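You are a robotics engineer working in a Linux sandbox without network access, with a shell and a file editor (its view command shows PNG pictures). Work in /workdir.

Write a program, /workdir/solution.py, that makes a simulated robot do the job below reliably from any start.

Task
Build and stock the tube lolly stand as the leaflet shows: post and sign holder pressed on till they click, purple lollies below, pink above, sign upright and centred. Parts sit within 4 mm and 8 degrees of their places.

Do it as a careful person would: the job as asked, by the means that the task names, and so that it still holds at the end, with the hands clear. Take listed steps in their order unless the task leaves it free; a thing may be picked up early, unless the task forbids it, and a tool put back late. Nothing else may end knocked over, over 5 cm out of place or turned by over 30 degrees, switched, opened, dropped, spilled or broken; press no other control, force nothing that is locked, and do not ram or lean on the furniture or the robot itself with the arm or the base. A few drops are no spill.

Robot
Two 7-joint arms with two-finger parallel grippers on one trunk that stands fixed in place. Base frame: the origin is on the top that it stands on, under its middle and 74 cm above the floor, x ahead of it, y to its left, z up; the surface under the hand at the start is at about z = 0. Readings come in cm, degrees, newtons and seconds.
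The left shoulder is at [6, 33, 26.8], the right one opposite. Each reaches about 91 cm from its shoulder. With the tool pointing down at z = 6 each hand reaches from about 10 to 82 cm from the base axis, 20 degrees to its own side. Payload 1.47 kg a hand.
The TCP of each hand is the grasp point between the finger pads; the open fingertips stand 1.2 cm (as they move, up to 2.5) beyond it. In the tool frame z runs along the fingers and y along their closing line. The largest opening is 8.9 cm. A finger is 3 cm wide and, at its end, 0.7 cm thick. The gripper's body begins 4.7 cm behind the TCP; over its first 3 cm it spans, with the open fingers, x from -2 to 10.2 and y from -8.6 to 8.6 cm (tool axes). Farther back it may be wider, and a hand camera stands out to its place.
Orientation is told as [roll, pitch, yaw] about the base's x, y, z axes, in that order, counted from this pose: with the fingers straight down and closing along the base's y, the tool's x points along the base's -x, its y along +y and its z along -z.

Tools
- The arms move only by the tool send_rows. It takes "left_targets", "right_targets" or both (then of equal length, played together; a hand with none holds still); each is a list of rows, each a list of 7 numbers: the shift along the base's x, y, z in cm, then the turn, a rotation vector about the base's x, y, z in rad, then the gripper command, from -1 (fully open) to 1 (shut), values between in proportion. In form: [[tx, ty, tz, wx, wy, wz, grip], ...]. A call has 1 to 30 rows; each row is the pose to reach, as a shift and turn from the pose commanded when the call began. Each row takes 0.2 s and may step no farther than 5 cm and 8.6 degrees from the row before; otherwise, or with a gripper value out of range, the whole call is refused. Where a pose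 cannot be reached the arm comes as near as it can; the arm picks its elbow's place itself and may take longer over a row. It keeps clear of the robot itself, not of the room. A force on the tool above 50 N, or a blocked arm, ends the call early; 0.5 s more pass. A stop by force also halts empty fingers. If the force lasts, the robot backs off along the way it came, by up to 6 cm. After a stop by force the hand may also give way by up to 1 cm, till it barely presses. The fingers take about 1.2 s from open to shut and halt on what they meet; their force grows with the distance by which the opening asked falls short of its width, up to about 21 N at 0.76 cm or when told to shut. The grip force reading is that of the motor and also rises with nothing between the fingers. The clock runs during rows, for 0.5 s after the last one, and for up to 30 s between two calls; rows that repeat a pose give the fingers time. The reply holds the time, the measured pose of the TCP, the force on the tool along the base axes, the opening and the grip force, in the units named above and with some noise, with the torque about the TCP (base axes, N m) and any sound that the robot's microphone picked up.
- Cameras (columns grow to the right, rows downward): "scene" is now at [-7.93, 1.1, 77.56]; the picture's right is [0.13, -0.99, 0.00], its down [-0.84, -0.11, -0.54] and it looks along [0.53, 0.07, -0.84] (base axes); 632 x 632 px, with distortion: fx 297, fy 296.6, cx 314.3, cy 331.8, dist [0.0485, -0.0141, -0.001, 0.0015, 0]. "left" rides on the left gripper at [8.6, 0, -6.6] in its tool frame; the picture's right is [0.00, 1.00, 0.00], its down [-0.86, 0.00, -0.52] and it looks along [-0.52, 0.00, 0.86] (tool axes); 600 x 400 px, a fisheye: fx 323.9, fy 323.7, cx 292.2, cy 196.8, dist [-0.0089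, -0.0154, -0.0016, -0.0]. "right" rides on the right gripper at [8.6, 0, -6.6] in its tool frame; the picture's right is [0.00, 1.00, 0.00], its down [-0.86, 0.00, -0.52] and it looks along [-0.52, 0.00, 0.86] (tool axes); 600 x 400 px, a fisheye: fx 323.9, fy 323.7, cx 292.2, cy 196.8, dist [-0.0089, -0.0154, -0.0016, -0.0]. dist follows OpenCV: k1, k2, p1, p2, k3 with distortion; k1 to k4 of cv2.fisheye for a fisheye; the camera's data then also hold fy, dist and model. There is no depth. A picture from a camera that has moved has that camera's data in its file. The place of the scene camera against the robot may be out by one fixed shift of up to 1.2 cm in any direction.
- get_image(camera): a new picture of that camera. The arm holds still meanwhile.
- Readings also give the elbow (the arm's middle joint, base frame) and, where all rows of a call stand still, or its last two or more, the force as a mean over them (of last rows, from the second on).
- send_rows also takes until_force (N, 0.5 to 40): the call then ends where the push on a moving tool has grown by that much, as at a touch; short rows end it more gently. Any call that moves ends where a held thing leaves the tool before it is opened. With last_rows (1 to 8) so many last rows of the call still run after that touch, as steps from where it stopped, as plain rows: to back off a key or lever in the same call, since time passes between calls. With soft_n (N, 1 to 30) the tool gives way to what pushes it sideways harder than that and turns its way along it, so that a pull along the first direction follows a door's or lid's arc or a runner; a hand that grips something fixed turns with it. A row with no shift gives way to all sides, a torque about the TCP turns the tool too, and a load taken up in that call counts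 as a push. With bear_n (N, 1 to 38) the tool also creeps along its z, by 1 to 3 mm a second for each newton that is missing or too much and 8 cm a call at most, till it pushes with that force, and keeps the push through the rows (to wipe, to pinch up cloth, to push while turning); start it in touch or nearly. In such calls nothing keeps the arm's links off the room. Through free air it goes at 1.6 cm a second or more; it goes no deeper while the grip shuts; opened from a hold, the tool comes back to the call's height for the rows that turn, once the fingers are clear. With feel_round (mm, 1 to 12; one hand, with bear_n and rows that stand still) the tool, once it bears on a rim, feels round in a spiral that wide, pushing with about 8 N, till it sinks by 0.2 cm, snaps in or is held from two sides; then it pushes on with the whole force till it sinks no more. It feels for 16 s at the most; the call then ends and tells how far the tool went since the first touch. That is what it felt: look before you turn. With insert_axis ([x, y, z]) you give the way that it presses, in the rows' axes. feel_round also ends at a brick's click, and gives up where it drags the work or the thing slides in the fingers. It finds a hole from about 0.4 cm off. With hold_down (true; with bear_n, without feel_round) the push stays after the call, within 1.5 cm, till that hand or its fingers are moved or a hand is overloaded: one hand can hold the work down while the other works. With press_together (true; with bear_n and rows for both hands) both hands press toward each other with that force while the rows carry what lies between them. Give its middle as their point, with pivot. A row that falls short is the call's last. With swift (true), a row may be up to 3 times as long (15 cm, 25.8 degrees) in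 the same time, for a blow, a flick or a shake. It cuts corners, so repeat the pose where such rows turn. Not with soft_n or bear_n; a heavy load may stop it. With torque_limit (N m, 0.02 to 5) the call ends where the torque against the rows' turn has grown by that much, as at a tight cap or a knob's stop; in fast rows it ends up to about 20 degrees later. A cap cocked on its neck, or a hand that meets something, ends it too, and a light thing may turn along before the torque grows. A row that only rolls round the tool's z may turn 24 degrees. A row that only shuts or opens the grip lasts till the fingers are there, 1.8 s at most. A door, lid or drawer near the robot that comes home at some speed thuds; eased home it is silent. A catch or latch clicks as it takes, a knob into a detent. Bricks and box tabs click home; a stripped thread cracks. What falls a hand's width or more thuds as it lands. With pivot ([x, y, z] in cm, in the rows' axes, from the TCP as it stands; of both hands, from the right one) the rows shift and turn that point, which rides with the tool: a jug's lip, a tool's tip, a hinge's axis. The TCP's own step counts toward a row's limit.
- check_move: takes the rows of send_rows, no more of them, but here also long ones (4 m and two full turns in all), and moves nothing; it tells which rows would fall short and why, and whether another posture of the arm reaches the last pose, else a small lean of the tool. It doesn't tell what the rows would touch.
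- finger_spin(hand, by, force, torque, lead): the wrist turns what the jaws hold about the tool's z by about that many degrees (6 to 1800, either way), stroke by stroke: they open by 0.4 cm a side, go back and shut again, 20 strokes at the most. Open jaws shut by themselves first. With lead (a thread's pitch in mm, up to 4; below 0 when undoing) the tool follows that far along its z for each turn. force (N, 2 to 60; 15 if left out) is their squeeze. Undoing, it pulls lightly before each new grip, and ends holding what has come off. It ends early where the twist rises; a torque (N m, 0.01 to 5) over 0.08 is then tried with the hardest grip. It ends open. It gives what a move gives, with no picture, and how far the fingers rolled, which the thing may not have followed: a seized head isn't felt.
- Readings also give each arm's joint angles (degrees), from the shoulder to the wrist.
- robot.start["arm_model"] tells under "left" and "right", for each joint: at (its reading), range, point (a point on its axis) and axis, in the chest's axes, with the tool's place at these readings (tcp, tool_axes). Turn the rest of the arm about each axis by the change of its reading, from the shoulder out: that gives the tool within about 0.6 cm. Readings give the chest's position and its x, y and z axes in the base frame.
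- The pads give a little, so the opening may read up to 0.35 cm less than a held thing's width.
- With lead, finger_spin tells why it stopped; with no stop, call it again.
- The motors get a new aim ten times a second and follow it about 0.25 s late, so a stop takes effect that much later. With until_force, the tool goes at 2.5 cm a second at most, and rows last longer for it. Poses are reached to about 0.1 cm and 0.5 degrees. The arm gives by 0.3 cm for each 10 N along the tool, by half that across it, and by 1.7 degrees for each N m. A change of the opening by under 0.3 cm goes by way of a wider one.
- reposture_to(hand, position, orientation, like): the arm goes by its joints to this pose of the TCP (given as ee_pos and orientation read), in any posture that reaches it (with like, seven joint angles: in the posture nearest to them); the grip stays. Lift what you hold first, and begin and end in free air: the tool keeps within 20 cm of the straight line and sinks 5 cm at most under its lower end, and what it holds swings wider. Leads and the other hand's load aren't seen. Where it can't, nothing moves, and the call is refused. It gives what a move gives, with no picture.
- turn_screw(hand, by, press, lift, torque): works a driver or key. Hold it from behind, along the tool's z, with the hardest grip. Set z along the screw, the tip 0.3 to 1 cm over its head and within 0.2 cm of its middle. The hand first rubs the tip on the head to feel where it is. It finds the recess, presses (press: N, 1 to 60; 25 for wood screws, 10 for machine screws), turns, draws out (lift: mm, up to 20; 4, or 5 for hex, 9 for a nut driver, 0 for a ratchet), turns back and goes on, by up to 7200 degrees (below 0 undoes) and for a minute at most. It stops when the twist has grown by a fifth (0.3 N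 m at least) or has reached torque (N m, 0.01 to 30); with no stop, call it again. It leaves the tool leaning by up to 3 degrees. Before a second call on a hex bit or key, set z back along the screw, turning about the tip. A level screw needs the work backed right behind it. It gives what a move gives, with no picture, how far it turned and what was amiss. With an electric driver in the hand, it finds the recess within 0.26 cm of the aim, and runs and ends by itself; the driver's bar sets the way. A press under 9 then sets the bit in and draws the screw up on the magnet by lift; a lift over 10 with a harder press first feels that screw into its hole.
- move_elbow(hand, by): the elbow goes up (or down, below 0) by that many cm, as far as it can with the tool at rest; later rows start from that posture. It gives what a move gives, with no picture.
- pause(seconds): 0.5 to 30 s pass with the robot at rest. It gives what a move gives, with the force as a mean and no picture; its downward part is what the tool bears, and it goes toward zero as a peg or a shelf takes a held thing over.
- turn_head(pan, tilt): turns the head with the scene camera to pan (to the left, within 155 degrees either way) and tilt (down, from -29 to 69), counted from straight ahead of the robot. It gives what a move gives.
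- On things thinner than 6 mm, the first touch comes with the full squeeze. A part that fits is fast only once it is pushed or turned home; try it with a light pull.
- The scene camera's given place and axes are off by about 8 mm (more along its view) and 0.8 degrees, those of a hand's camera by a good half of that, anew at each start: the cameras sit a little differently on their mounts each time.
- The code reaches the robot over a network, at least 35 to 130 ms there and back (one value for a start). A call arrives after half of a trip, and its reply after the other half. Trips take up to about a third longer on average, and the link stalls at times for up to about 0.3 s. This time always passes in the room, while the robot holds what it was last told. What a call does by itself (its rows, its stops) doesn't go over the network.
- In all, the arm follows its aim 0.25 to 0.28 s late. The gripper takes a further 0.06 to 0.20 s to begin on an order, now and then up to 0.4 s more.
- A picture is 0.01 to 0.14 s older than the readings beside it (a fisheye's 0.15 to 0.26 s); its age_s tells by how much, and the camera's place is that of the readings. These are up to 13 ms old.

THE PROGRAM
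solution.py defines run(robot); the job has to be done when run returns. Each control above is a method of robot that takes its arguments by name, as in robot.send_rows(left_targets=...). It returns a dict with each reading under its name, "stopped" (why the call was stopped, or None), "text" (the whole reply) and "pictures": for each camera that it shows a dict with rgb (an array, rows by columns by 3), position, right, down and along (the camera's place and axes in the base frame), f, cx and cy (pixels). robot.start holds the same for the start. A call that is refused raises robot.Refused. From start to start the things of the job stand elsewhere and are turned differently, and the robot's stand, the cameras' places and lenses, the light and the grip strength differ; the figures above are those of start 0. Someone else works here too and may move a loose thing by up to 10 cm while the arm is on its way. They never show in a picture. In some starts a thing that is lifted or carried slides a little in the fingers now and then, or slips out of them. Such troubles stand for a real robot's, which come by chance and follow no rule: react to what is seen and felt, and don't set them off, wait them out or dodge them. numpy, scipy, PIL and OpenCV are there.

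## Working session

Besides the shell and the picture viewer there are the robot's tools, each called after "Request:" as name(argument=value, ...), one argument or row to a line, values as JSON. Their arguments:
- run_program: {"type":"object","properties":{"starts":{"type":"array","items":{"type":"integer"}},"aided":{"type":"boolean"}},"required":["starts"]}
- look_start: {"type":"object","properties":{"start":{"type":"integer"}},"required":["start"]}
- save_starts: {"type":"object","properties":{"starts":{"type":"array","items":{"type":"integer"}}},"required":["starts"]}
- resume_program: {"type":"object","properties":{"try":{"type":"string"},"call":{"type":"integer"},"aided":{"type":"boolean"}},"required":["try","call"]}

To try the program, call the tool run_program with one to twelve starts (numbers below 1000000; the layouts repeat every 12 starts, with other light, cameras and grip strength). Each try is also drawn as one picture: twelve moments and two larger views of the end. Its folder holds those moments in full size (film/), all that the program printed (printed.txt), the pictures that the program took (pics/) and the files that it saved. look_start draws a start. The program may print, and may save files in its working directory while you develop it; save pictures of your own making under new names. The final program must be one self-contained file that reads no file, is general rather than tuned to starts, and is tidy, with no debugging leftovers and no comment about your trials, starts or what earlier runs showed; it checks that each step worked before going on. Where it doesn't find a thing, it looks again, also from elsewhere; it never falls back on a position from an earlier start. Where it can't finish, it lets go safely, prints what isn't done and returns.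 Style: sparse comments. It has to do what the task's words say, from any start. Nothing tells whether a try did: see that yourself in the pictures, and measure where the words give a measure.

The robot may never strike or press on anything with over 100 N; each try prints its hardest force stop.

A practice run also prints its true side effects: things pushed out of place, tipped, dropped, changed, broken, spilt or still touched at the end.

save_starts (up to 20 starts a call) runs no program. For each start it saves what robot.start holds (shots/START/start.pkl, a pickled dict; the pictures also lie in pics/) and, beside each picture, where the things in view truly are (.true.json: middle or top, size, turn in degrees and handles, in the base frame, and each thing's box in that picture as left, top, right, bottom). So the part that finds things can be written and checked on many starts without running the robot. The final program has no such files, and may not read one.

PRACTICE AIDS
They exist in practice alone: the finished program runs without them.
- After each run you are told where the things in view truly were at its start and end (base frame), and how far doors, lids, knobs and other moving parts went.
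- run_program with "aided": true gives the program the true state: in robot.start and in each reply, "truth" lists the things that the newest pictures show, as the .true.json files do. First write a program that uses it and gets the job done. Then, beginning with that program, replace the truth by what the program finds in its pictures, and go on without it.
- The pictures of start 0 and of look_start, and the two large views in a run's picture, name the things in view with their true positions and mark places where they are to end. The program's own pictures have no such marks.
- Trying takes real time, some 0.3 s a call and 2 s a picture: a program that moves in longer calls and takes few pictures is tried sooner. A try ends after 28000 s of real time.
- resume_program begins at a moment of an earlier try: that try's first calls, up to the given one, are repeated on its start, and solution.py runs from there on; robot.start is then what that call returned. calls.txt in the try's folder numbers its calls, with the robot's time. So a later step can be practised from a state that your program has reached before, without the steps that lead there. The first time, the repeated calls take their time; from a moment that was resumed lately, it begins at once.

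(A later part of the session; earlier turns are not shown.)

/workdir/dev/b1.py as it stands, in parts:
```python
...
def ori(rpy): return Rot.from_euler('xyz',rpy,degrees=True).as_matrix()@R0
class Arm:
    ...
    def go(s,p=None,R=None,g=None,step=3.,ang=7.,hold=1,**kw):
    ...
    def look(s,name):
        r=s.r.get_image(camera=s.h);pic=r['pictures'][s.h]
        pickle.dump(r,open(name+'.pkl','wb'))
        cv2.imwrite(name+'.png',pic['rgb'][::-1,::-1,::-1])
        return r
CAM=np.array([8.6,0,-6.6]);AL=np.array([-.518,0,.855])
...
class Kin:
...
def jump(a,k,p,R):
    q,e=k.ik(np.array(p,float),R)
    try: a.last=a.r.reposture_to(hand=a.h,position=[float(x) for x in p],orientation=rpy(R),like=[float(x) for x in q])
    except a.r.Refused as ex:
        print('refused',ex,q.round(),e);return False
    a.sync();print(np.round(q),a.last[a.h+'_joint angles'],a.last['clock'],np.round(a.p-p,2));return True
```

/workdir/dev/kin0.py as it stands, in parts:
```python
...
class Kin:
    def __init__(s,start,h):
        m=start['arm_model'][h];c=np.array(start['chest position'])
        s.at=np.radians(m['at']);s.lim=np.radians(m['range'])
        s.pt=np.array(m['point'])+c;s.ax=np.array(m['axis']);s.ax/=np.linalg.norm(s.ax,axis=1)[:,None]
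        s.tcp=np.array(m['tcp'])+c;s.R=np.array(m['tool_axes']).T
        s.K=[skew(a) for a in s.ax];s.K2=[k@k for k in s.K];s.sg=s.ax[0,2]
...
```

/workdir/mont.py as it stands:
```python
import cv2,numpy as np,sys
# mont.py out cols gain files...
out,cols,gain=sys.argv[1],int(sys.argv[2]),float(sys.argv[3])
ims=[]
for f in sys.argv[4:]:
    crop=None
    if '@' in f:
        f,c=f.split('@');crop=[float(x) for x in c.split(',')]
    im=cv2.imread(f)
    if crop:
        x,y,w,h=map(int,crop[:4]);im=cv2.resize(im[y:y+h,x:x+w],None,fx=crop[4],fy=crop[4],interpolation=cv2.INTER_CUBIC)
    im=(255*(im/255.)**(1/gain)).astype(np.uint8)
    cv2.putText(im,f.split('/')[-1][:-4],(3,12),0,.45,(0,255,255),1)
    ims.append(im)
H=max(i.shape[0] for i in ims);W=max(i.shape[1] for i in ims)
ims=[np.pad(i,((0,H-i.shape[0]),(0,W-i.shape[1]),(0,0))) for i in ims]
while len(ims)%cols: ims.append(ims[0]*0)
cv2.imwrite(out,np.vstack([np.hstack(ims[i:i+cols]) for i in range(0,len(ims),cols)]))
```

View /workdir/pics/a.png

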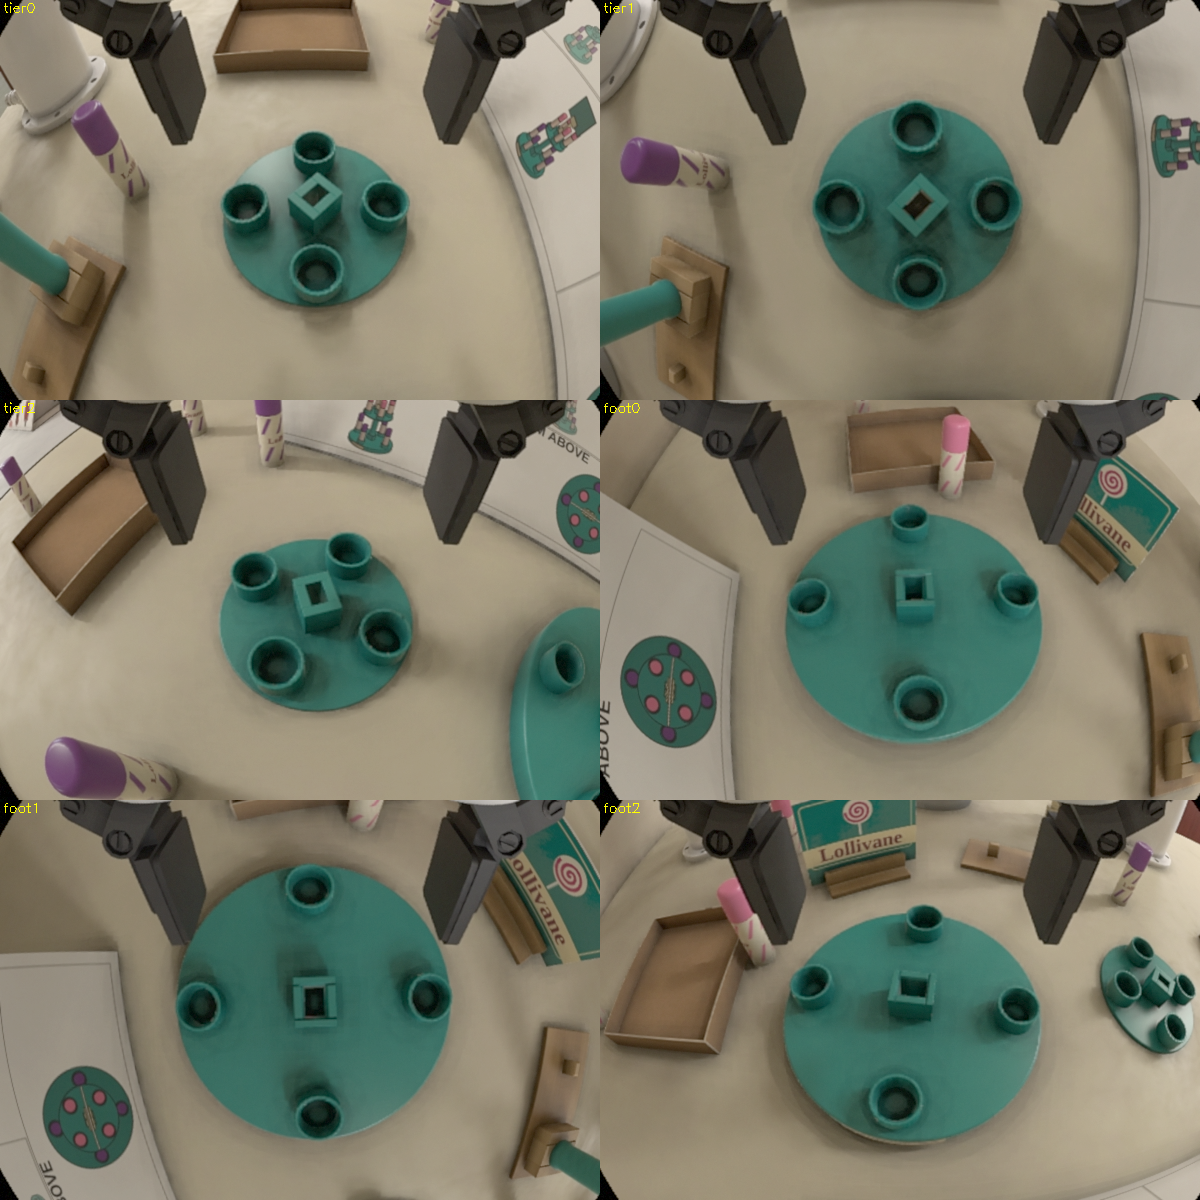

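View /workdir/pics/b.png

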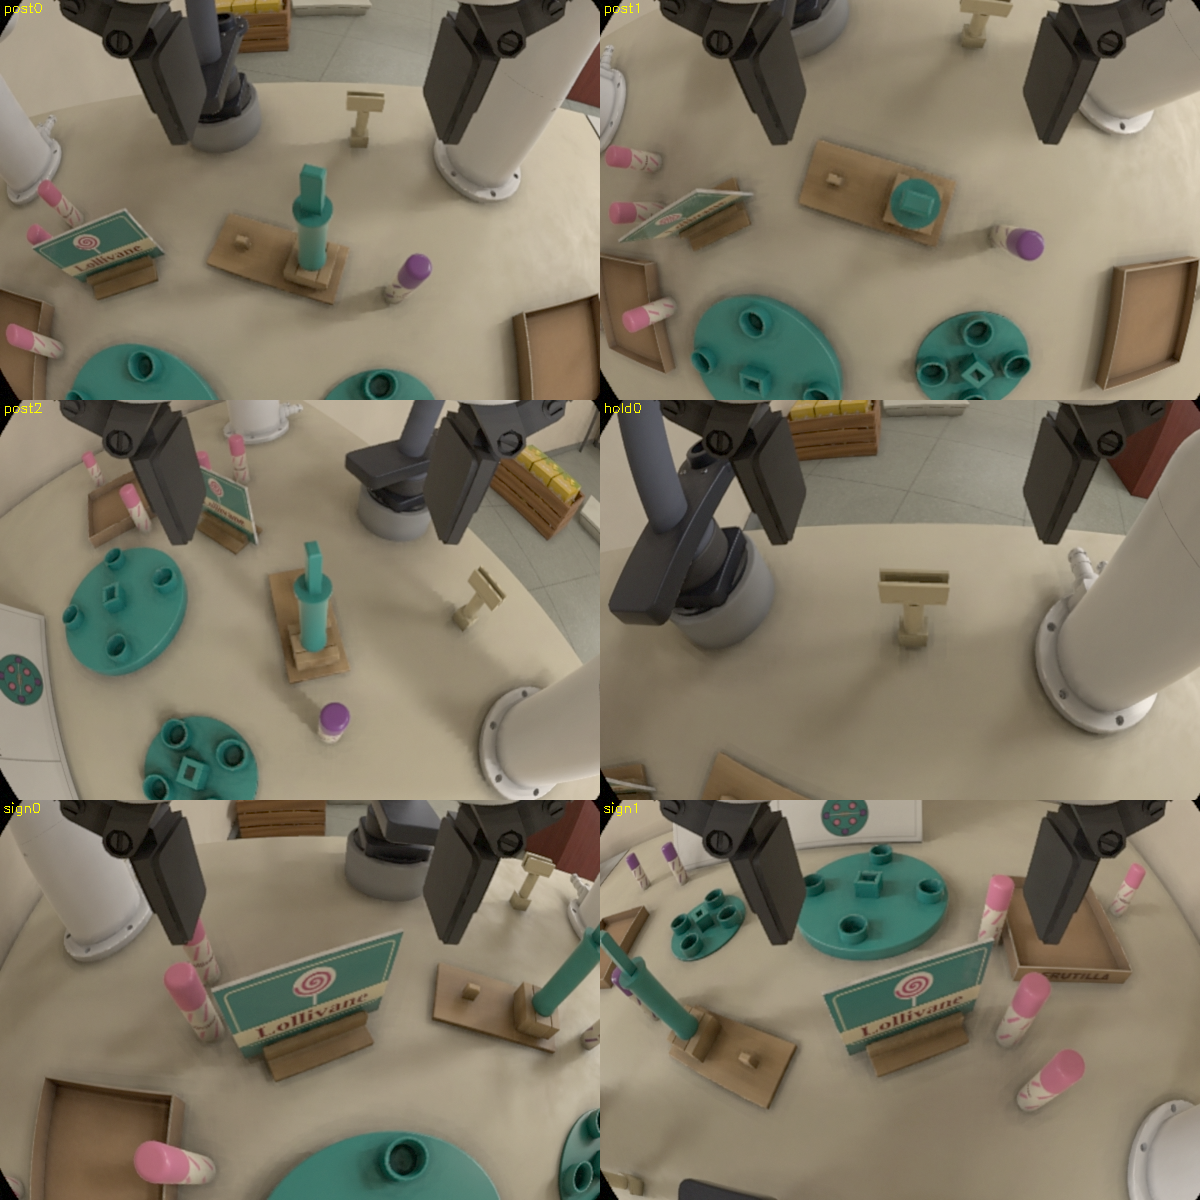

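```bash
cd /workdir; d=runs/004_start0; python3 mont.py pics/a.png 3 1.6 $d/foot1.png@265,150,100,100,4.5 $d/foot0.png@265,145,100,100,4.5 $d/foot2.png@262,145,100,100,4.5 $d/tier1.png@268,155,100,100,4.5 $d/tier0.png@265,150,100,100,4.5 $d/tier1.png@268,235,100,100,4.5 $d/post0.png@240,155,150,150,3 $d/post2.png@240,135,150,150,3 $d/hold0.png@265,158,100,100,4.5
```

```text
(no output)
```

View /workdir/pics/a.png

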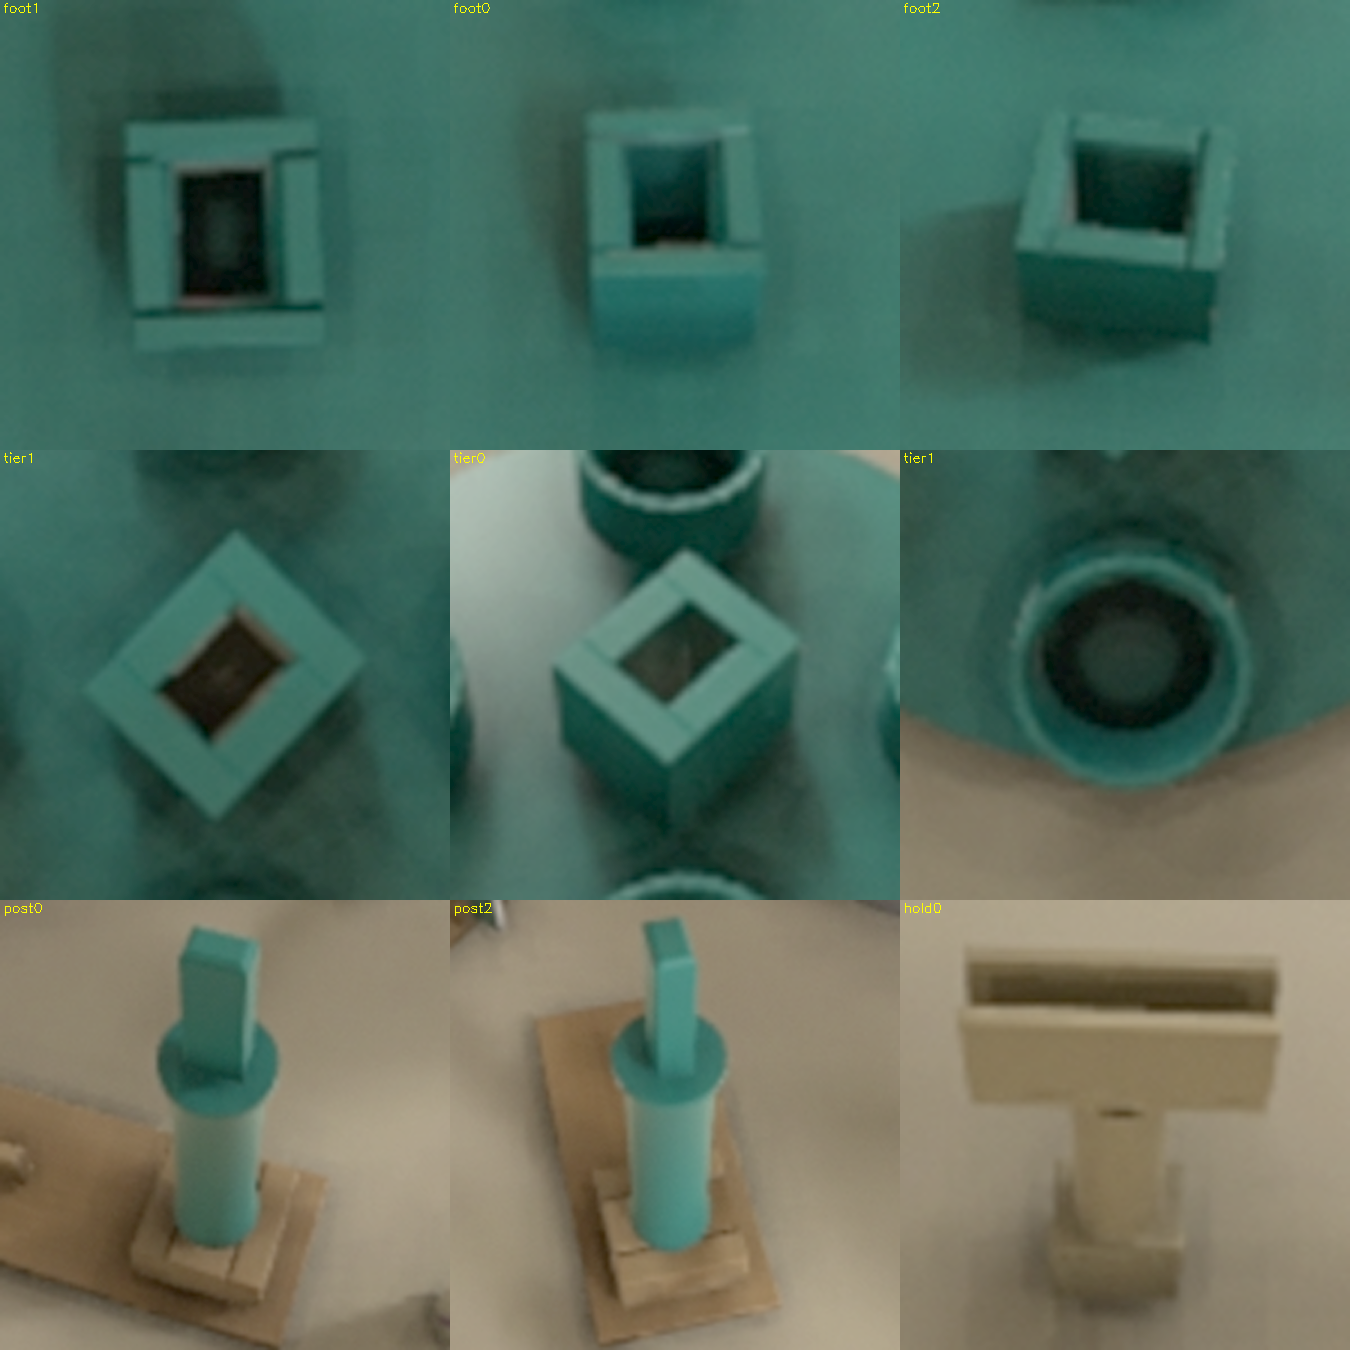

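```bash
cd /workdir; cat >> dev/b1.py <<'E'
def gr(w): return float(np.clip(1-2*w/8.9,-1,1))
def show(a,tag=''):
    r=a.last;h=a.h
    extra=[l for l in r['text'].split('\n') if not l.startswith(('left','right','chest','head','clock'))]
    print(tag,r['clock'],r[h+'_ee_pos'],r[h+'_orientation'],'F',r[h+'_contact_force'],'M',r[h+'_moment'],'w',r[h+'_width'],r[h+'_grip_force'],r['stopped'],extra)
def grip(a,w):
    a.g=gr(w) if w>0 else 1.;a.go(hold=1);show(a,'grip')
def tru(a,name):
    return [t for t in a.last['truth'] if name in t['name']]
def view(a,k,name,tg,yaw,pitch,dist,zs=33):
    R=ori([0,pitch,yaw]);c=np.array(tg)-R@AL*dist;p=c-R@CAM
    if a.p[2]<zs-1: a.go([a.p[0],a.p[1],zs])
    if jump(a,k,[p[0],p[1],max(zs,p[2])],R):
        a.go(p,R,hold=2);return a.look(name)
E
cat dev/b1.py > solution.py; cat >> solution.py <<'E'
def run(robot):
    L=Arm(robot,'left');Rr=Arm(robot,'right');kl=Kin(robot.start,'left');kr=Kin(robot.start,'right')
    Rr.go([35,-10,32]);
    for i,(yaw,pit,d) in enumerate([(0,0,24),(90,0,24),(180,0,24),(-90,0,24),(180,31,20),(135,-15,24)]):
        view(Rr,kr,f'calR{i}',[36.8,-4.1,2],yaw,pit,d)
    Rr.go([Rr.p[0],Rr.p[1],35])
    jump(Rr,kr,[33,-5,30],ori([0,0,180]))
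    view(L,kl,'grip0',[33,-5,33],-90,-50,24,zs=30)
    Rr.go(R=ori([0,0,90]),hold=2);L.look('grip1')
    grip(Rr,4.5);L.look('grip2')
    grip(Rr,2.2);L.look('grip3')
    grip(Rr,0);L.look('grip4')
    grip(Rr,4)
    L.go(L.p+[0,12,3])
    jump(Rr,kr,[19.4,11.4,30],ori([0,0,72]))
    Rr.go([19.4,11.4,19],hold=2);Rr.look('pre_post')
    Rr.go([19.4,11.4,15.6]);show(Rr)
    grip(Rr,0);Rr.look('in_post0')
    Rr.go([19.4,11.4,30],step=1.5);show(Rr);Rr.look('in_post1')
    Rr.go([33,-5,33],ori([0,0,90]))
    view(L,kl,'post_a',[33,-5,25],-90,-55,18,zs=20)
    Rr.go(R=ori([0,0,180]),hold=2);L.look('post_b')
    Rr.go(Rr.p+[0,3,5],hold=2);L.look('post_c')
    Rr.go(R=ori([0,0,90]),hold=2);L.look('post_d')
    L.go(L.p+[0,12,8])
    Rr.go([36.8,-4.1,21],ori([0,0,82]),hold=2);Rr.look('post_hover');show(Rr)
    for z in np.arange(19.5,14,-.3):
        Rr.go([36.8,-4.1,z]);show(Rr,round(z,2))
        if Rr.last['right_contact_force'][2]>35 or Rr.last['stopped']:break
    Rr.look('post_in');print(tru(Rr,'post'))
    grip(Rr,4);Rr.go([36.8,-4.1,30]);Rr.look('post_done');print(tru(Rr,'post'))
E
```

```text
(no output)
```

Request:
run_program(
  starts=[0],
  aided=true,
)

```text
start 0: the program ran to its end; ended at 109 s after 73 calls; force stops 0; side effects: none; picture: runs/005_start0/film.png
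truly, at the start (base frame, cm): weighted stand foot middle [36.8, -4.1, 1.9], turned 82.0 degrees; upper tier middle [35.0, 17.2, 1.2], turned 46.0 degrees; stand sign middle [20.5, -8.8, 5.1], turned -68.0 degrees; purple tube lolly middle [30.7, 51.3, 4.0], turned -66.0 degrees; purple tube lolly middle [48.6, 39.6, 4.0], turned -71.0 degrees; purple tube lolly middle [22.3, 19.3, 4.0], turned 115.0 degrees; purple tube lolly middle [46.8, 28.1, 4.0], turned 18.0 degrees; pink tube lolly middle [14.6, -18.0, 4.0], turned 124.0 degrees; pink tube lolly middle [31.0, -16.5, 4.0], turned 3.0 degrees; pink tube lolly middle [20.2, -16.9, 4.0], turned 93.0 degrees; pink tube lolly middle [37.7, -36.1, 4.0], turned -101.0 degrees; stand post middle [19.4, 11.4, 8.2], turned -108.0 degrees; sign holder middle [3.4, 17.2, 3.9], turned -92.0 degrees; leaflet middle [59.6, 10.8, 13.3], turned -90.0 degrees; grape lolly tray middle [33.0, 39.0, 1.1], turned -90.0 degrees; strawberry lolly tray middle [33.0, -25.0, 1.1], turned -90.0 degrees
truly, at the end (base frame, cm): weighted stand foot middle [36.8, -4.1, 1.9], turned 82.0 degrees; upper tier middle [35.0, 17.2, 1.2], turned 46.0 degrees; stand sign middle [20.5, -8.8, 5.1], turned -68.0 degrees; purple tube lolly middle [30.7, 51.3, 4.0], turned -66.0 degrees; purple tube lolly middle [48.6, 39.6, 4.0], turned -71.0 degrees; purple tube lolly middle [22.3, 19.3, 4.0], turned 115.0 degrees; purple tube lolly middle [46.8, 28.1, 4.0], turned 18.0 degrees; pink tube lolly middle [14.6, -18.0, 4.0], turned 124.0 degrees; pink tube lolly middle [31.0, -16.5, 4.0], turned 3.0 degrees; pink tube lolly middle [20.2, -16.9, 4.0], turned 93.0 degrees; pink tube lolly middle [37.7, -36.1, 4.0], turned -101.0 degrees; stand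 post middle [38.2, -14.6, 2.9], turned 173.0 degrees; sign holder middle [3.4, 17.2, 3.9], turned -92.0 degrees; sign rest middle [20.5, -8.8, 1.0], turned -68.0 degrees; strawberry lolly tray middle [33.0, -25.0, 1.1], turned -90.0 degrees; leaflet middle [59.6, 10.8, 13.3], turned -90.0 degrees
.6, 45.9] 48.1 [-0.03 -0.03 -0.02]
[ 17. -40.  -0. 140.  51.  71.  93.] [16.7, -40.1, -0.2, 139.6, 50.6, 71.3, 93.3] 51.3 [-0.03  0.02  0.04]
grip 58.1 [32.99, -4.97, 29.99] [-0.2, -0.1, 90.2] F [0.0, 0.2, -0.7] M [0.04, -0.01, 0.02] w 4.53 0.0 None []
grip 59.9 [32.98, -4.96, 29.98] [-0.2, -0.1, 90.2] F [-0.6, 0.3, 0.9] M [0.02, 0.0, 0.01] w 2.24 0.1 None []
grip 61.5 [32.98, -4.97, 29.98] [-0.2, -0.1, 90.2] F [-0.4, 0.2, 0.1] M [0.01, 0.02, -0.05] w 0.0 15.9 None []
grip 63.3 [32.98, -4.97, 29.97] [-0.2, -0.1, 90.2] F [-1.2, -0.1, -0.2] M [0.01, 0.0, 0.0] w 3.99 0.0 None []
[  73.   -3.   -0.  108.   -0.   75. -179.] [126.9, -5.2, -51.4, 108.6, -4.4, 74.6, -175.2] 72.0 [-0.01 -0.05  0.  ]
 75.2 [19.44, 11.48, 15.56] [-0.2, 0.1, 71.9] F [0.3, -0.4, 0.3] M [-0.02, 0.01, 0.0] w 3.99 0.1 None []
grip 77.0 [19.43, 11.49, 15.58] [-0.2, 0.1, 71.9] F [0.3, -0.4, 0.0] M [0.01, 0.03, 0.0] w 0.85 20.8 None []
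 80.0 [19.39, 11.44, 29.98] [-0.2, 0.1, 72.0] F [0.3, -1.1, -0.8] M [0.02, 0.0, 0.01] w 0.85 21.0 None []
[ 30. -33.  -0. 151.  66.  51.  79.] [28.7, -32.7, 0.4, 151.1, 66.5, 51.6, 79.1] 84.2 [-0.01  0.01  0.05]
 96.0 [36.51, -6.64, 16.95] [0.2, 0.1, 8.5] F [-0.6, -1.2, 5.6] M [-0.06, 0.06, 0.03] w 0.85 21.0 None []
19.5 97.2 [36.64, -6.6, 16.28] [0.6, -0.4, 8.4] F [0.2, -2.3, 19.6] M [-0.01, -0.06, -0.01] w 0.85 21.2 None []
19.2 98.2 [36.64, -6.6, 16.27] [0.7, -0.4, 8.4] F [0.1, -2.8, 24.8] M [-0.05, 0.04, 0.0] w 0.85 21.4 None []
18.9 99.2 [36.63, -6.6, 15.69] [0.7, -0.4, 8.4] F [-0.8, -2.3, 21.1] M [0.03, 0.03, 0.03] w 0.85 20.9 None []
18.6 100.3 [36.63, -6.59, 15.67] [0.8, -0.4, 8.4] F [-1.2, -1.6, 25.4] M [0.01, 0.1, 0.0] w 0.85 20.9 None []
18.3 101.3 [36.6, -6.59, 15.25] [0.8, -0.4, 8.4] F [-0.6, -2.0, 22.3] M [0.03, 0.02, -0.03] w 0.85 20.8 None []
18.0 102.3 [36.66, -6.58, 15.07] [1.0, -0.3, 8.4] F [-1.4, -1.9, 25.8] M [0.12, 0.17, 0.02] w 0.85 21.0 None []
17.7 103.4 [36.69, -6.55, 15.06] [0.9, -0.2, 8.5] F [-1.6, -3.6, 32.7] M [-0.04, 0.28, 0.03] w 0.85 20.9 None []
17.4 104.4 [36.68, -6.51, 15.05] [0.9, -0.3, 8.4] F [-0.9, -5.5, 37.2] M [-0.11, 0.24, 0.03] w 0.85 20.8 None []
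[{'name': 'stand post', 'centre': [36.5, -6.4, 9.3], 'size': [2.7, 2.7, 14.7], 'yaw': -171.0, 'tilt': 1, 'foot_top_z': [1.9, 16.7]}]
grip 107.1 [36.67, -6.53, 15.08] [1.0, -0.3, 8.4] F [-0.4, 0.4, 0.1] M [0.01, -0.02, -0.01] w 3.99 0.0 None []
[{'name': 'stand post', 'centre': [38.2, -14.6, 2.9], 'size': [2.7, 2.7, 14.7], 'yaw': 173.0, 'tilt': 93, 'foot_top_z': [1.1, 4.6]}]
```

```bash
cd /workdir; d=runs/005_start0; python3 mont.py pics/a.png 2 1.5 $d/grip{0,1,2,4}.png $d/pre_post.png $d/in_post1.png;python3 mont.py pics/b.png 2 1.5 $d/post_{a,b,c,d}.png; head -20 $d/printed.txt
```

```text
[  47.  -16.   -0.  117.   -0.   79. -133.] [46.5, -16.2, 0.4, 116.8, 0.0, 79.4, -133.1] 3.1 [ 0.04 -0.04  0.02]
[ 39. -16.   0. 117.   0.  79. 129.] [34.1, -16.2, 4.3, 116.9, 1.3, 79.0, 128.0] 13.5 [-0.04 -0.01 -0.01]
[ 40.  -6.   0. 106.   0.  79.  40.] [39.5, -5.3, 0.4, 106.1, 0.0, 79.4, 39.6] 20.5 [ 0.01  0.03 -0.05]
[ 47.  -6.  -0. 107.  -0.  79. -43.] [42.7, -5.8, 3.7, 106.6, 0.5, 79.3, -43.6] 27.4 [ 0.   -0.    0.02]
[ 60. -30.   0. 136. -31.  62.  72.] [57.3, -30.4, 2.5, 136.1, -28.8, 60.7, 70.7] 34.9 [-0.02 -0.02 -0.01]
[ 26.  -6.  -0. 107.  14.  84.  69.] [25.3, -6.0, 0.2, 107.0, 14.4, 84.3, 68.5] 41.8 [0.01 0.01 0.04]
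[ 46. -17.   0. 123.   0.  75.  46.] [44.2, -17.5, 1.8, 123.0, 0.3, 74.6, 45.9] 48.1 [-0.03 -0.03 -0.02]
[ 17. -40.  -0. 140.  51.  71.  93.] [16.7, -40.1, -0.2, 139.6, 50.6, 71.3, 93.3] 51.3 [-0.03  0.02  0.04]
grip 58.1 [32.99, -4.97, 29.99] [-0.2, -0.1, 90.2] F [0.0, 0.2, -0.7] M [0.04, -0.01, 0.02] w 4.53 0.0 None []
grip 59.9 [32.98, -4.96, 29.98] [-0.2, -0.1, 90.2] F [-0.6, 0.3, 0.9] M [0.02, 0.0, 0.01] w 2.24 0.1 None []
grip 61.5 [32.98, -4.97, 29.98] [-0.2, -0.1, 90.2] F [-0.4, 0.2, 0.1] M [0.01, 0.02, -0.05] w 0.0 15.9 None []
grip 63.3 [32.98, -4.97, 29.97] [-0.2, -0.1, 90.2] F [-1.2, -0.1, -0.2] M [0.01, 0.0, 0.0] w 3.99 0.0 None []
[  73.   -3.   -0.  108.   -0.   75. -179.] [126.9, -5.2, -51.4, 108.6, -4.4, 74.6, -175.2] 72.0 [-0.01 -0.05  0.  ]
 75.2 [19.44, 11.48, 15.56] [-0.2, 0.1, 71.9] F [0.3, -0.4, 0.3] M [-0.02, 0.01, 0.0] w 3.99 0.1 None []
grip 77.0 [19.43, 11.49, 15.58] [-0.2, 0.1, 71.9] F [0.3, -0.4, 0.0] M [0.01, 0.03, 0.0] w 0.85 20.8 None []
 80.0 [19.39, 11.44, 29.98] [-0.2, 0.1, 72.0] F [0.3, -1.1, -0.8] M [0.02, 0.0, 0.01] w 0.85 21.0 None []
[ 30. -33.  -0. 151.  66.  51.  79.] [28.7, -32.7, 0.4, 151.1, 66.5, 51.6, 79.1] 84.2 [-0.01  0.01  0.05]
 96.0 [36.51, -6.64, 16.95] [0.2, 0.1, 8.5] F [-0.6, -1.2, 5.6] M [-0.06, 0.06, 0.03] w 0.85 21.0 None []
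19.5 97.2 [36.64, -6.6, 16.28] [0.6, -0.4, 8.4] F [0.2, -2.3, 19.6] M [-0.01, -0.06, -0.01] w 0.85 21.2 None []
19.2 98.2 [36.64, -6.6, 16.27] [0.7, -0.4, 8.4] F [0.1, -2.8, 24.8] M [-0.05, 0.04, 0.0] w 0.85 21.4 None []
```

View /workdir/pics/a.png

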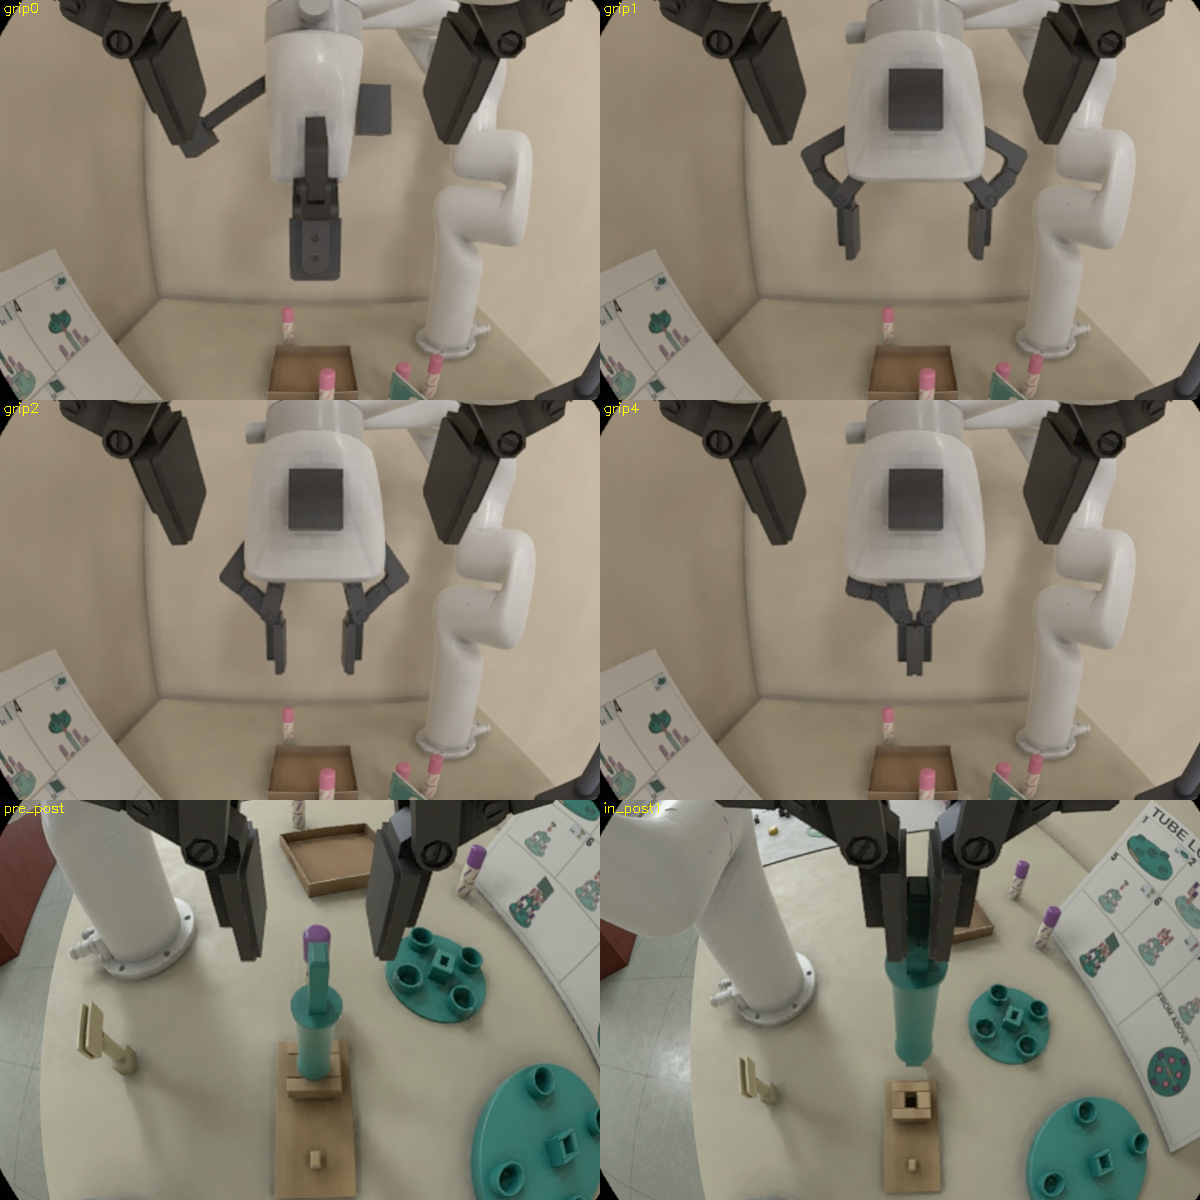

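View /workdir/pics/b.png

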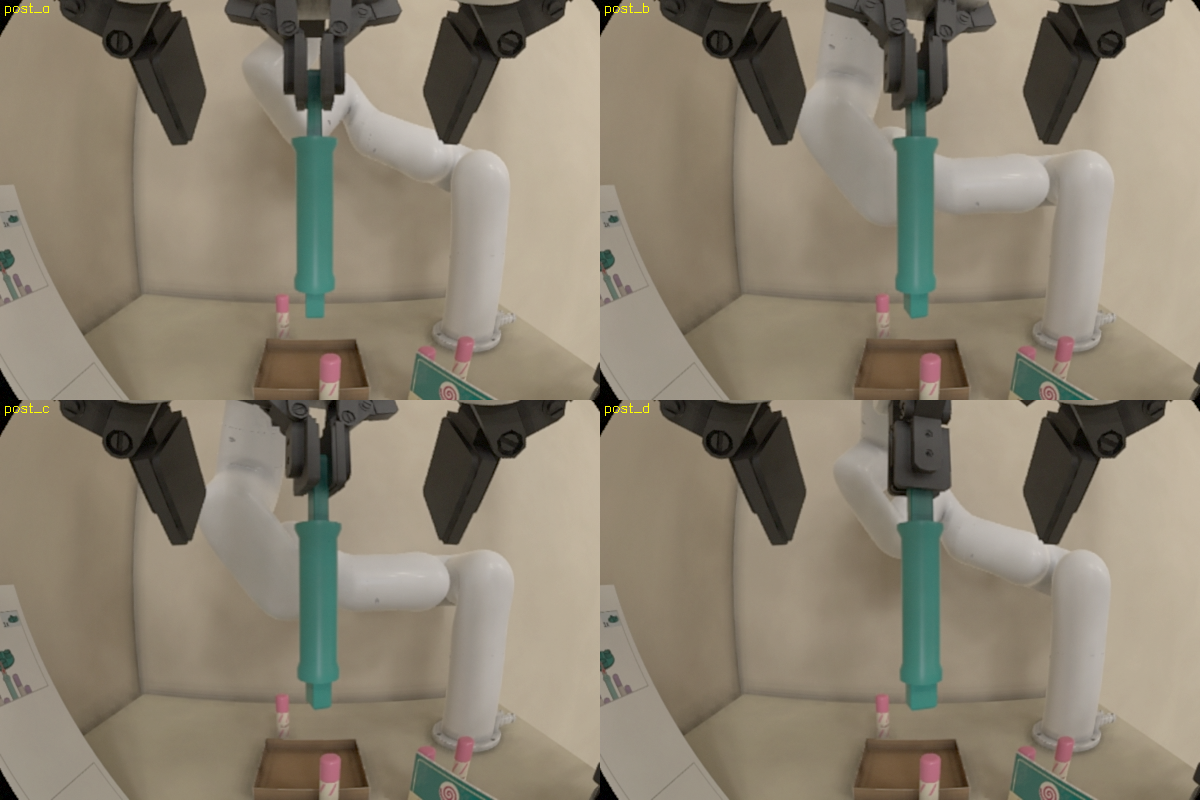

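```bash
cd /workdir; mkdir -p src; cat > src/a_geom.py <<'E'
"""Builds and stocks the tube lolly stand in the leaflet's order. Lengths in cm, base frame."""
import itertools

import cv2
import numpy as np
from scipy.ndimage import map_coordinates
from scipy.spatial.transform import Rotation

HANDS = ("left", "right")
UP = np.array([0.0, 0.0, 1.0])
TOOL_DOWN = np.diag([-1.0, 1.0, -1.0])


# ---------------------------------------------------------------- geometry

def unit(v):
    return v / np.maximum(np.linalg.norm(v, axis=-1, keepdims=True), 1e-9)


def turn(axis, degrees):
    c, s = np.cos(np.radians(degrees)), np.sin(np.radians(degrees))
    i, j = {"x": (1, 2), "y": (2, 0), "z": (0, 1)}[axis]
    m = np.eye(3)
    m[i, i], m[i, j], m[j, i], m[j, j] = c, -s, s, c
    return m


def frame(position=(0, 0, 0), rotation=None):
    m = np.eye(4)
    m[:3, 3] = position
    if rotation is not None:
        m[:3, :3] = rotation
    return m


def upright(x, y, z, yaw=0.0):
    return frame((x, y, z), turn("z", yaw))


def twist(v):
    """Frame from a shift and a rotation vector in degrees."""
    return frame(v[:3], cv2.Rodrigues(np.radians(np.asarray(v[3:], float)))[0])


def inverse(m):
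    return frame(-m[:3, :3].T @ m[:3, 3], m[:3, :3].T)


def apply(m, points):
    return np.asarray(points, float) @ m[:3, :3].T + m[:3, 3]


def shifted(m, by):
    return frame(m[:3, 3] + np.asarray(by, float), m[:3, :3])


def rotvec(rotation):
    return Rotation.from_matrix(rotation).as_rotvec()


def yaw_of(m):
    return np.degrees(np.arctan2(m[1, 0], m[0, 0]))


def lean_of(m):
    return np.degrees(np.arccos(np.clip(m[2, 2], -1, 1)))


def wrap(angle, period=360.0):
    return (angle + period / 2) % period - period / 2


def gap(a, b):
    """Distance and angle between two frames."""
    return (np.linalg.norm(a[:3, 3] - b[:3, 3]),
            np.degrees(np.linalg.norm(rotvec(a[:3, :3] @ b[:3, :3].T))))


def between(a, b, t):
    w = rotvec(b[:3, :3] @ a[:3, :3].T)
    return frame(a[:3, 3] + t * (b[:3, 3] - a[:3, 3]), cv2.Rodrigues(w * t)[0] @ a[:3, :3])

E
cat > dev/v0.py <<'E'
exec(open('/workdir/src/a_geom.py').read())
import pickle
class View:
    def __init__(self, picture, mount=None):
        self.p=picture;self.rgb=picture['rgb']
        axes=np.array([picture[k] for k in ('right','down','along')],float).T
        u,_,vt=np.linalg.svd(axes)
        self.told=frame(picture['position'],u@vt)
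        self.pose=self.told if mount is None else self.told@mount
        self.f=np.array([picture['f'],picture['fy']]);self.c=np.array([picture['cx'],picture['cy']]);self.k=np.array(picture['dist'],float)
    def project(self,pts,pose=None):
        p=apply(inverse(self.pose if pose is None else pose),pts)
        r=np.hypot(p[...,0],p[...,1])+1e-9;t=np.arctan2(r,p[...,2]);t2=np.minimum(t,1.4)**2;k=self.k
        d=t*(1+t2*(k[0]+t2*(k[1]+t2*(k[2]+t2*k[3]))))
        return p[...,:2]*(d/r)[...,None]*self.f+self.c
    def rays(self,uv):
        m=(np.asarray(uv,float)-self.c)/self.f;d=np.linalg.norm(m,axis=-1)+1e-9;t=d.copy();k=self.k
        for _ in range(6):
            t2=t*t;t=d/(1+t2*(k[0]+t2*(k[1]+t2*(k[2]+t2*k[3]))))
        return np.concatenate([m*(np.sin(t)/d)[...,None],np.cos(t)[...,None]],-1)@self.pose[:3,:3].T
def load(f,mount=None):
    r=pickle.load(open(f,'rb'));v=View(list(r['pictures'].values())[0],mount);v.truth=r.get('truth');return v
def ortho(v,o,ex,ey,w,h,s=40,grid=1.,gain=1.5):
    # picture of the plane o + a*ex + b*ey, a in w, b in h (b up)
    a=np.arange(w[0]*s,w[1]*s)/s;b=np.arange(h[1]*s,h[0]*s,-1)/s
    P=np.array(o,float)+a[None,:,None]*np.array(ex,float)+b[:,None,None]*np.array(ey,float)
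    uv=v.project(P).astype(np.float32)
    im=cv2.remap(v.rgb[...,::-1].copy(),uv[...,0],uv[...,1],cv2.INTER_CUBIC)
    im=(255*(im/255.)**(1/gain)).astype(np.uint8)
    ov=im.copy()
    for x in np.arange(np.ceil(w[0]/grid)*grid,w[1],grid):
        u=int(round((x-w[0])*s));cv2.line(ov,(u,0),(u,im.shape[0]),(255,0,0),1);cv2.putText(im,'%g'%x,(u+1,10),0,.35,(0,255,255));cv2.putText(ov,'%g'%x,(u+1,10),0,.35,(0,255,255))
    for y in np.arange(np.ceil(h[0]/grid)*grid,h[1],grid):
        u=int(round((h[1]-y)*s));cv2.line(ov,(0,u),(im.shape[1],u),(255,0,0),1);cv2.putText(im,'%g'%y,(0,u-1),0,.35,(0,255,255));cv2.putText(ov,'%g'%y,(0,u-1),0,.35,(0,255,255))
    return cv2.addWeighted(im,.75,ov,.25,0)
def tile(ims,cols,out):
    H=max(i.shape[0] for i in ims);W=max(i.shape[1] for i in ims)
    ims=[np.pad(i,((0,H-i.shape[0]),(0,W-i.shape[1]),(0,0))) for i in ims]
    while len(ims)%cols: ims.append(ims[0]*0)
    cv2.imwrite(out,np.vstack([np.hstack(ims[i:i+cols]) for i in range(0,len(ims),cols)]))
E
cat > dev/dims.py <<'E'
exec(open('/workdir/dev/v0.py').read())
from scipy.optimize import least_squares
def circ(c,r,n):
    a=np.arange(n)*2*np.pi/n;o=np.c_[np.cos(a),np.sin(a),0*a];return np.array(c)+r*o,o
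def rect(z,hx,hy,n=6):
    P=[];O=[]
    for t in np.linspace(-.7,.7,n):
        P+=[[hx,t*hy,z],[-hx,t*hy,z],[t*hx,hy,z],[t*hx,-hy,z]];O+=[[1,0,0],[-1,0,0],[0,1,0],[0,-1,0]]
    return np.array(P),np.array(O,float)
def model(d,a0):
    R,zt,rc,zc,ri,ro,zh,hx,hy,ix,iy,zi=d
    E=[(*circ([0,0,zt],R,90),'disc')]
    for a in np.radians(a0+np.arange(4)*90):
        c=[rc*np.cos(a),rc*np.sin(a),zc];p,o=circ(c,ri,24);E+=[(p,-o,'in'),(*circ(c,ro,24),'out'),(*circ(c[:2]+[zt],ro,24),'base')]
    E.append((*rect(zh,hx,hy),'hub'));p,o=rect(zi,ix,iy);E.append((p,-o,'in'))
    return np.vstack([e[0] for e in E]),np.vstack([e[1] for e in E]),np.concatenate([[e[2]]*len(e[0]) for e in E])
VL=[load(f'/workdir/runs/004_start0/{n}.pkl') for n in 'tier0 tier1 tier2 foot0 foot1 foot2 post1 post2 sign1'.split()]
VR=[load(f'/workdir/runs/005_start0/calR{i}.pkl') for i in range(6)]
x=np.r_[np.zeros(12),36.8,-4.1,82,35,17.2,46, 8.6,1.8,6.8,3.2,1.25,1.42,3.8,1.25,1.05,.7,.5,3.6, 5.7,.4,4.1,1.8,1.25,1.42,2.4,1.2,1,.65,.45,2.4]
def scene(x):
    mf=model(x[18:30],0);mt=model(x[30:42],45);out=[]
    for k,VV in enumerate([VL,VR]):
        for v in VV:
            cam=v.told@twist(x[6*k:6*k+6])
            out+=[(v,cam,upright(x[12],x[13],0,x[14]),mf),(v,cam,upright(x[15],x[16],0,x[17]),mt)]
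    return out
for v in VL+VR:
    f=cv2.GaussianBlur(v.rgb.astype(np.float32),(0,0),.7);v.lum=f@np.array([.3,.59,.11],np.float32);v.red=f[...,0];v.teal=(f[...,1]-f[...,0])/(f[...,1]+f[...,0]+10)
for it,reach in enumerate([14,10,8,5,4,3,3,2,2,2]):
    obs=[]
    for v,cam,T,(P,O,K) in scene(x):
        W=apply(T,P);Ow=O@T[:3,:3].T;uv=v.project(W,cam);t=unit(v.project(W+.01*np.cross(UP,Ow),cam)-uv);n=np.c_[t[:,1],-t[:,0]]
        n*=np.sign(np.sum(n*(v.project(W+.01*Ow,cam)-uv),1))[:,None]
        facing=np.sum(Ow*unit(cam[:3,3]-W),1)
        s=np.arange(-reach-.5,reach+.6,.25);q=uv[:,None]+s[None,:,None]*n[:,None]
        S=lambda im:map_coordinates(im,[q[...,1],q[...,0]],order=3 if reach<4 else 1,mode='nearest')
        g=-np.gradient(S(v.lum),axis=1)*4;g=np.where((K=='base')[:,None],-g,g);g=np.where((K=='disc')[:,None],np.gradient(S(v.red),axis=1)*4,g)
        j=np.argmax(g[:,2:-2],1)+2;i=np.arange(len(j));a,b,c=g[i,j-1],g[i,j],g[i,j+1]
        off=s[j]+.25*np.clip((a-c)/(2*(a-2*b+c)-1e-9),-.5,.5)
        ok=(b>1.2)&(b>=a)&(b>=c)&(uv>5).all(1)&(uv<[595,395]).all(1)&(np.linalg.norm(cam[:3,3]-W,axis=1)<34)
        ok&=np.where(K=='disc',facing<-.02,np.where(K=='in',True,facing>.15))
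        if it<3: ok&=(K=='disc')|(K=='in')&(it>0)
        ok&=S(v.teal)[:,0]>.1
        obs.append((ok,n,uv+off[:,None]*n))
    def res(y):
        r=[np.sum((v.project(apply(T,m[0][ok]),cam)-u[ok])*n[ok],1) for (v,cam,T,m),(ok,n,u) in zip(scene(y),obs)]
        return np.concatenate(r+[(y-x)*(np.r_[np.ones(18)*.01,np.ones(24)*(30 if it<2 else .3)]),[(y[18]-8.6)*100,(y[30]-5.7)*100,(y[24]-3.8)*100,(y[36]-2.4)*100]])
    r=least_squares(res,x,loss='cauchy',f_scale=max(.4,reach/4),max_nfev=15);x=r.x
    print(reach,len(r.fun),np.median(np.abs(r.fun)).round(3))
np.set_printoptions(precision=3,suppress=True,linewidth=150)
print(x[:6],x[6:12],x[12:18],'R,zt,rc,zc,ri,ro,zh,hx,hy,ix,iy,zi',x[18:30],x[30:],sep='\n')
for (v,cam,T,m),(ok,n,u) in zip(scene(x),obs):
    if ok.sum()>20:
        e=np.sum((v.project(apply(T,m[0][ok]),cam)-u[ok])*n[ok],1);g=np.abs(e)<1
        print(ok.sum(),np.median(np.abs(e)).round(2),np.linalg.lstsq(n[ok][g],e[g],rcond=None)[0],end=' | ')
np.save('/workdir/dev/mount0.npy',x[:12])
E
python3 dev/dims.py
```

```text
14 1019 0.498
10 2555 0.501
8 2635 0.395
5 3884 0.411
4 3865 0.38
3 3867 0.332
3 3854 0.327
2 3824 0.298
2 3809 0.293
2 3808 0.292
[ 0.235 -0.016 -0.574 -0.304  0.566  0.151]
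[ 0.398 -0.079  0.192 -0.504  0.06   0.267]
[36.862 -4.084 82.104 35.071 17.222 45.805]
R,zt,rc,zc,ri,ro,zh,hx,hy,ix,iy,zi
[8.484 1.775 6.597 3.201 1.196 1.413 3.8   1.32  1.114 0.917 0.672 3.803]
[5.655 0.383 4.103 1.779 1.196 1.417 2.399 1.231 1.023 0.669 0.438 2.365]
200 0.27 [-0.071  0.086] | 198 0.44 [ 0.029 -0.112] | 52 0.41 [-0.059  0.226] | 214 0.31 [0.145 0.072] | 213 0.31 [ 0.187 -0.066] | 220 0.31 [-0.088 -0.178] | 221 0.42 [-0.379  0.053] | 169 0.28 [-0.151 -0.022] | 82 0.32 [ 0.096 -0.15 ] | 157 0.26 [0.121 0.019] | 145 0.27 [0.023 0.032] | 57 0.37 [-0.035  0.198] | 231 0.33 [-0.07  -0.212] | 194 0.2 [-0.005 -0.105] | 223 0.3 [-0.125  0.007] | 224 0.31 [ 0.264 -0.07 ] | 110 0.26 [ 0.214 -0.211] | 216 0.25 [-0.077  0.158] | 240 0.36 [-0.053  0.184] | 182 0.18 [-0.069  0.092] | 214 0.27 [0.154 0.012] | 
```

```bash
cd /workdir; cat > /tmp/m.py <<'E'
exec(open('/workdir/dev/v0.py').read())
m=np.load('dev/mount0.npy');ML=twist(m[:6]);MR=twist(m[6:])
d='runs/005_start0/'
ims=[]
for n in ['grip0','grip1','grip2','grip4']:
    v=load(d+n+'.pkl',ML);ims.append(ortho(v,[33,-5,30],[-1,0,0],[0,0,1],(-11,11),(-4,19),s=26))
tile(ims,2,'pics/a.png')
ims=[]
v=load(d+'post_a.pkl',ML);ims.append(ortho(v,[33,-5,33],[-1,0,0],[0,0,1],(-3.5,3.5),(-16,2),s=55,grid=.5))
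v=load(d+'post_d.pkl',ML);ims.append(ortho(v,[33,-5,33],[-1,0,0],[0,0,1],(-3.5,3.5),(-16,2),s=55,grid=.5))
v=load('runs/004_start0/hold0.pkl',ML);ims.append(ortho(v,[4.2,17.2,0],[0,1,0],[0,0,1],(-3,3),(-1,9),s=55,grid=.5))
v=load('runs/004_start0/tier0.pkl',ML);e=unit(np.cross(np.array([22.3,19.3,0])-v.pose[:3,3],UP));ims.append(ortho(v,[22.3,19.3,0],e,[0,0,1],(-2,2),(-2,10),s=55,grid=.5))
tile(ims,4,'pics/b.png')
E
python3 /tmp/m.py
```

```text
(no output)
```

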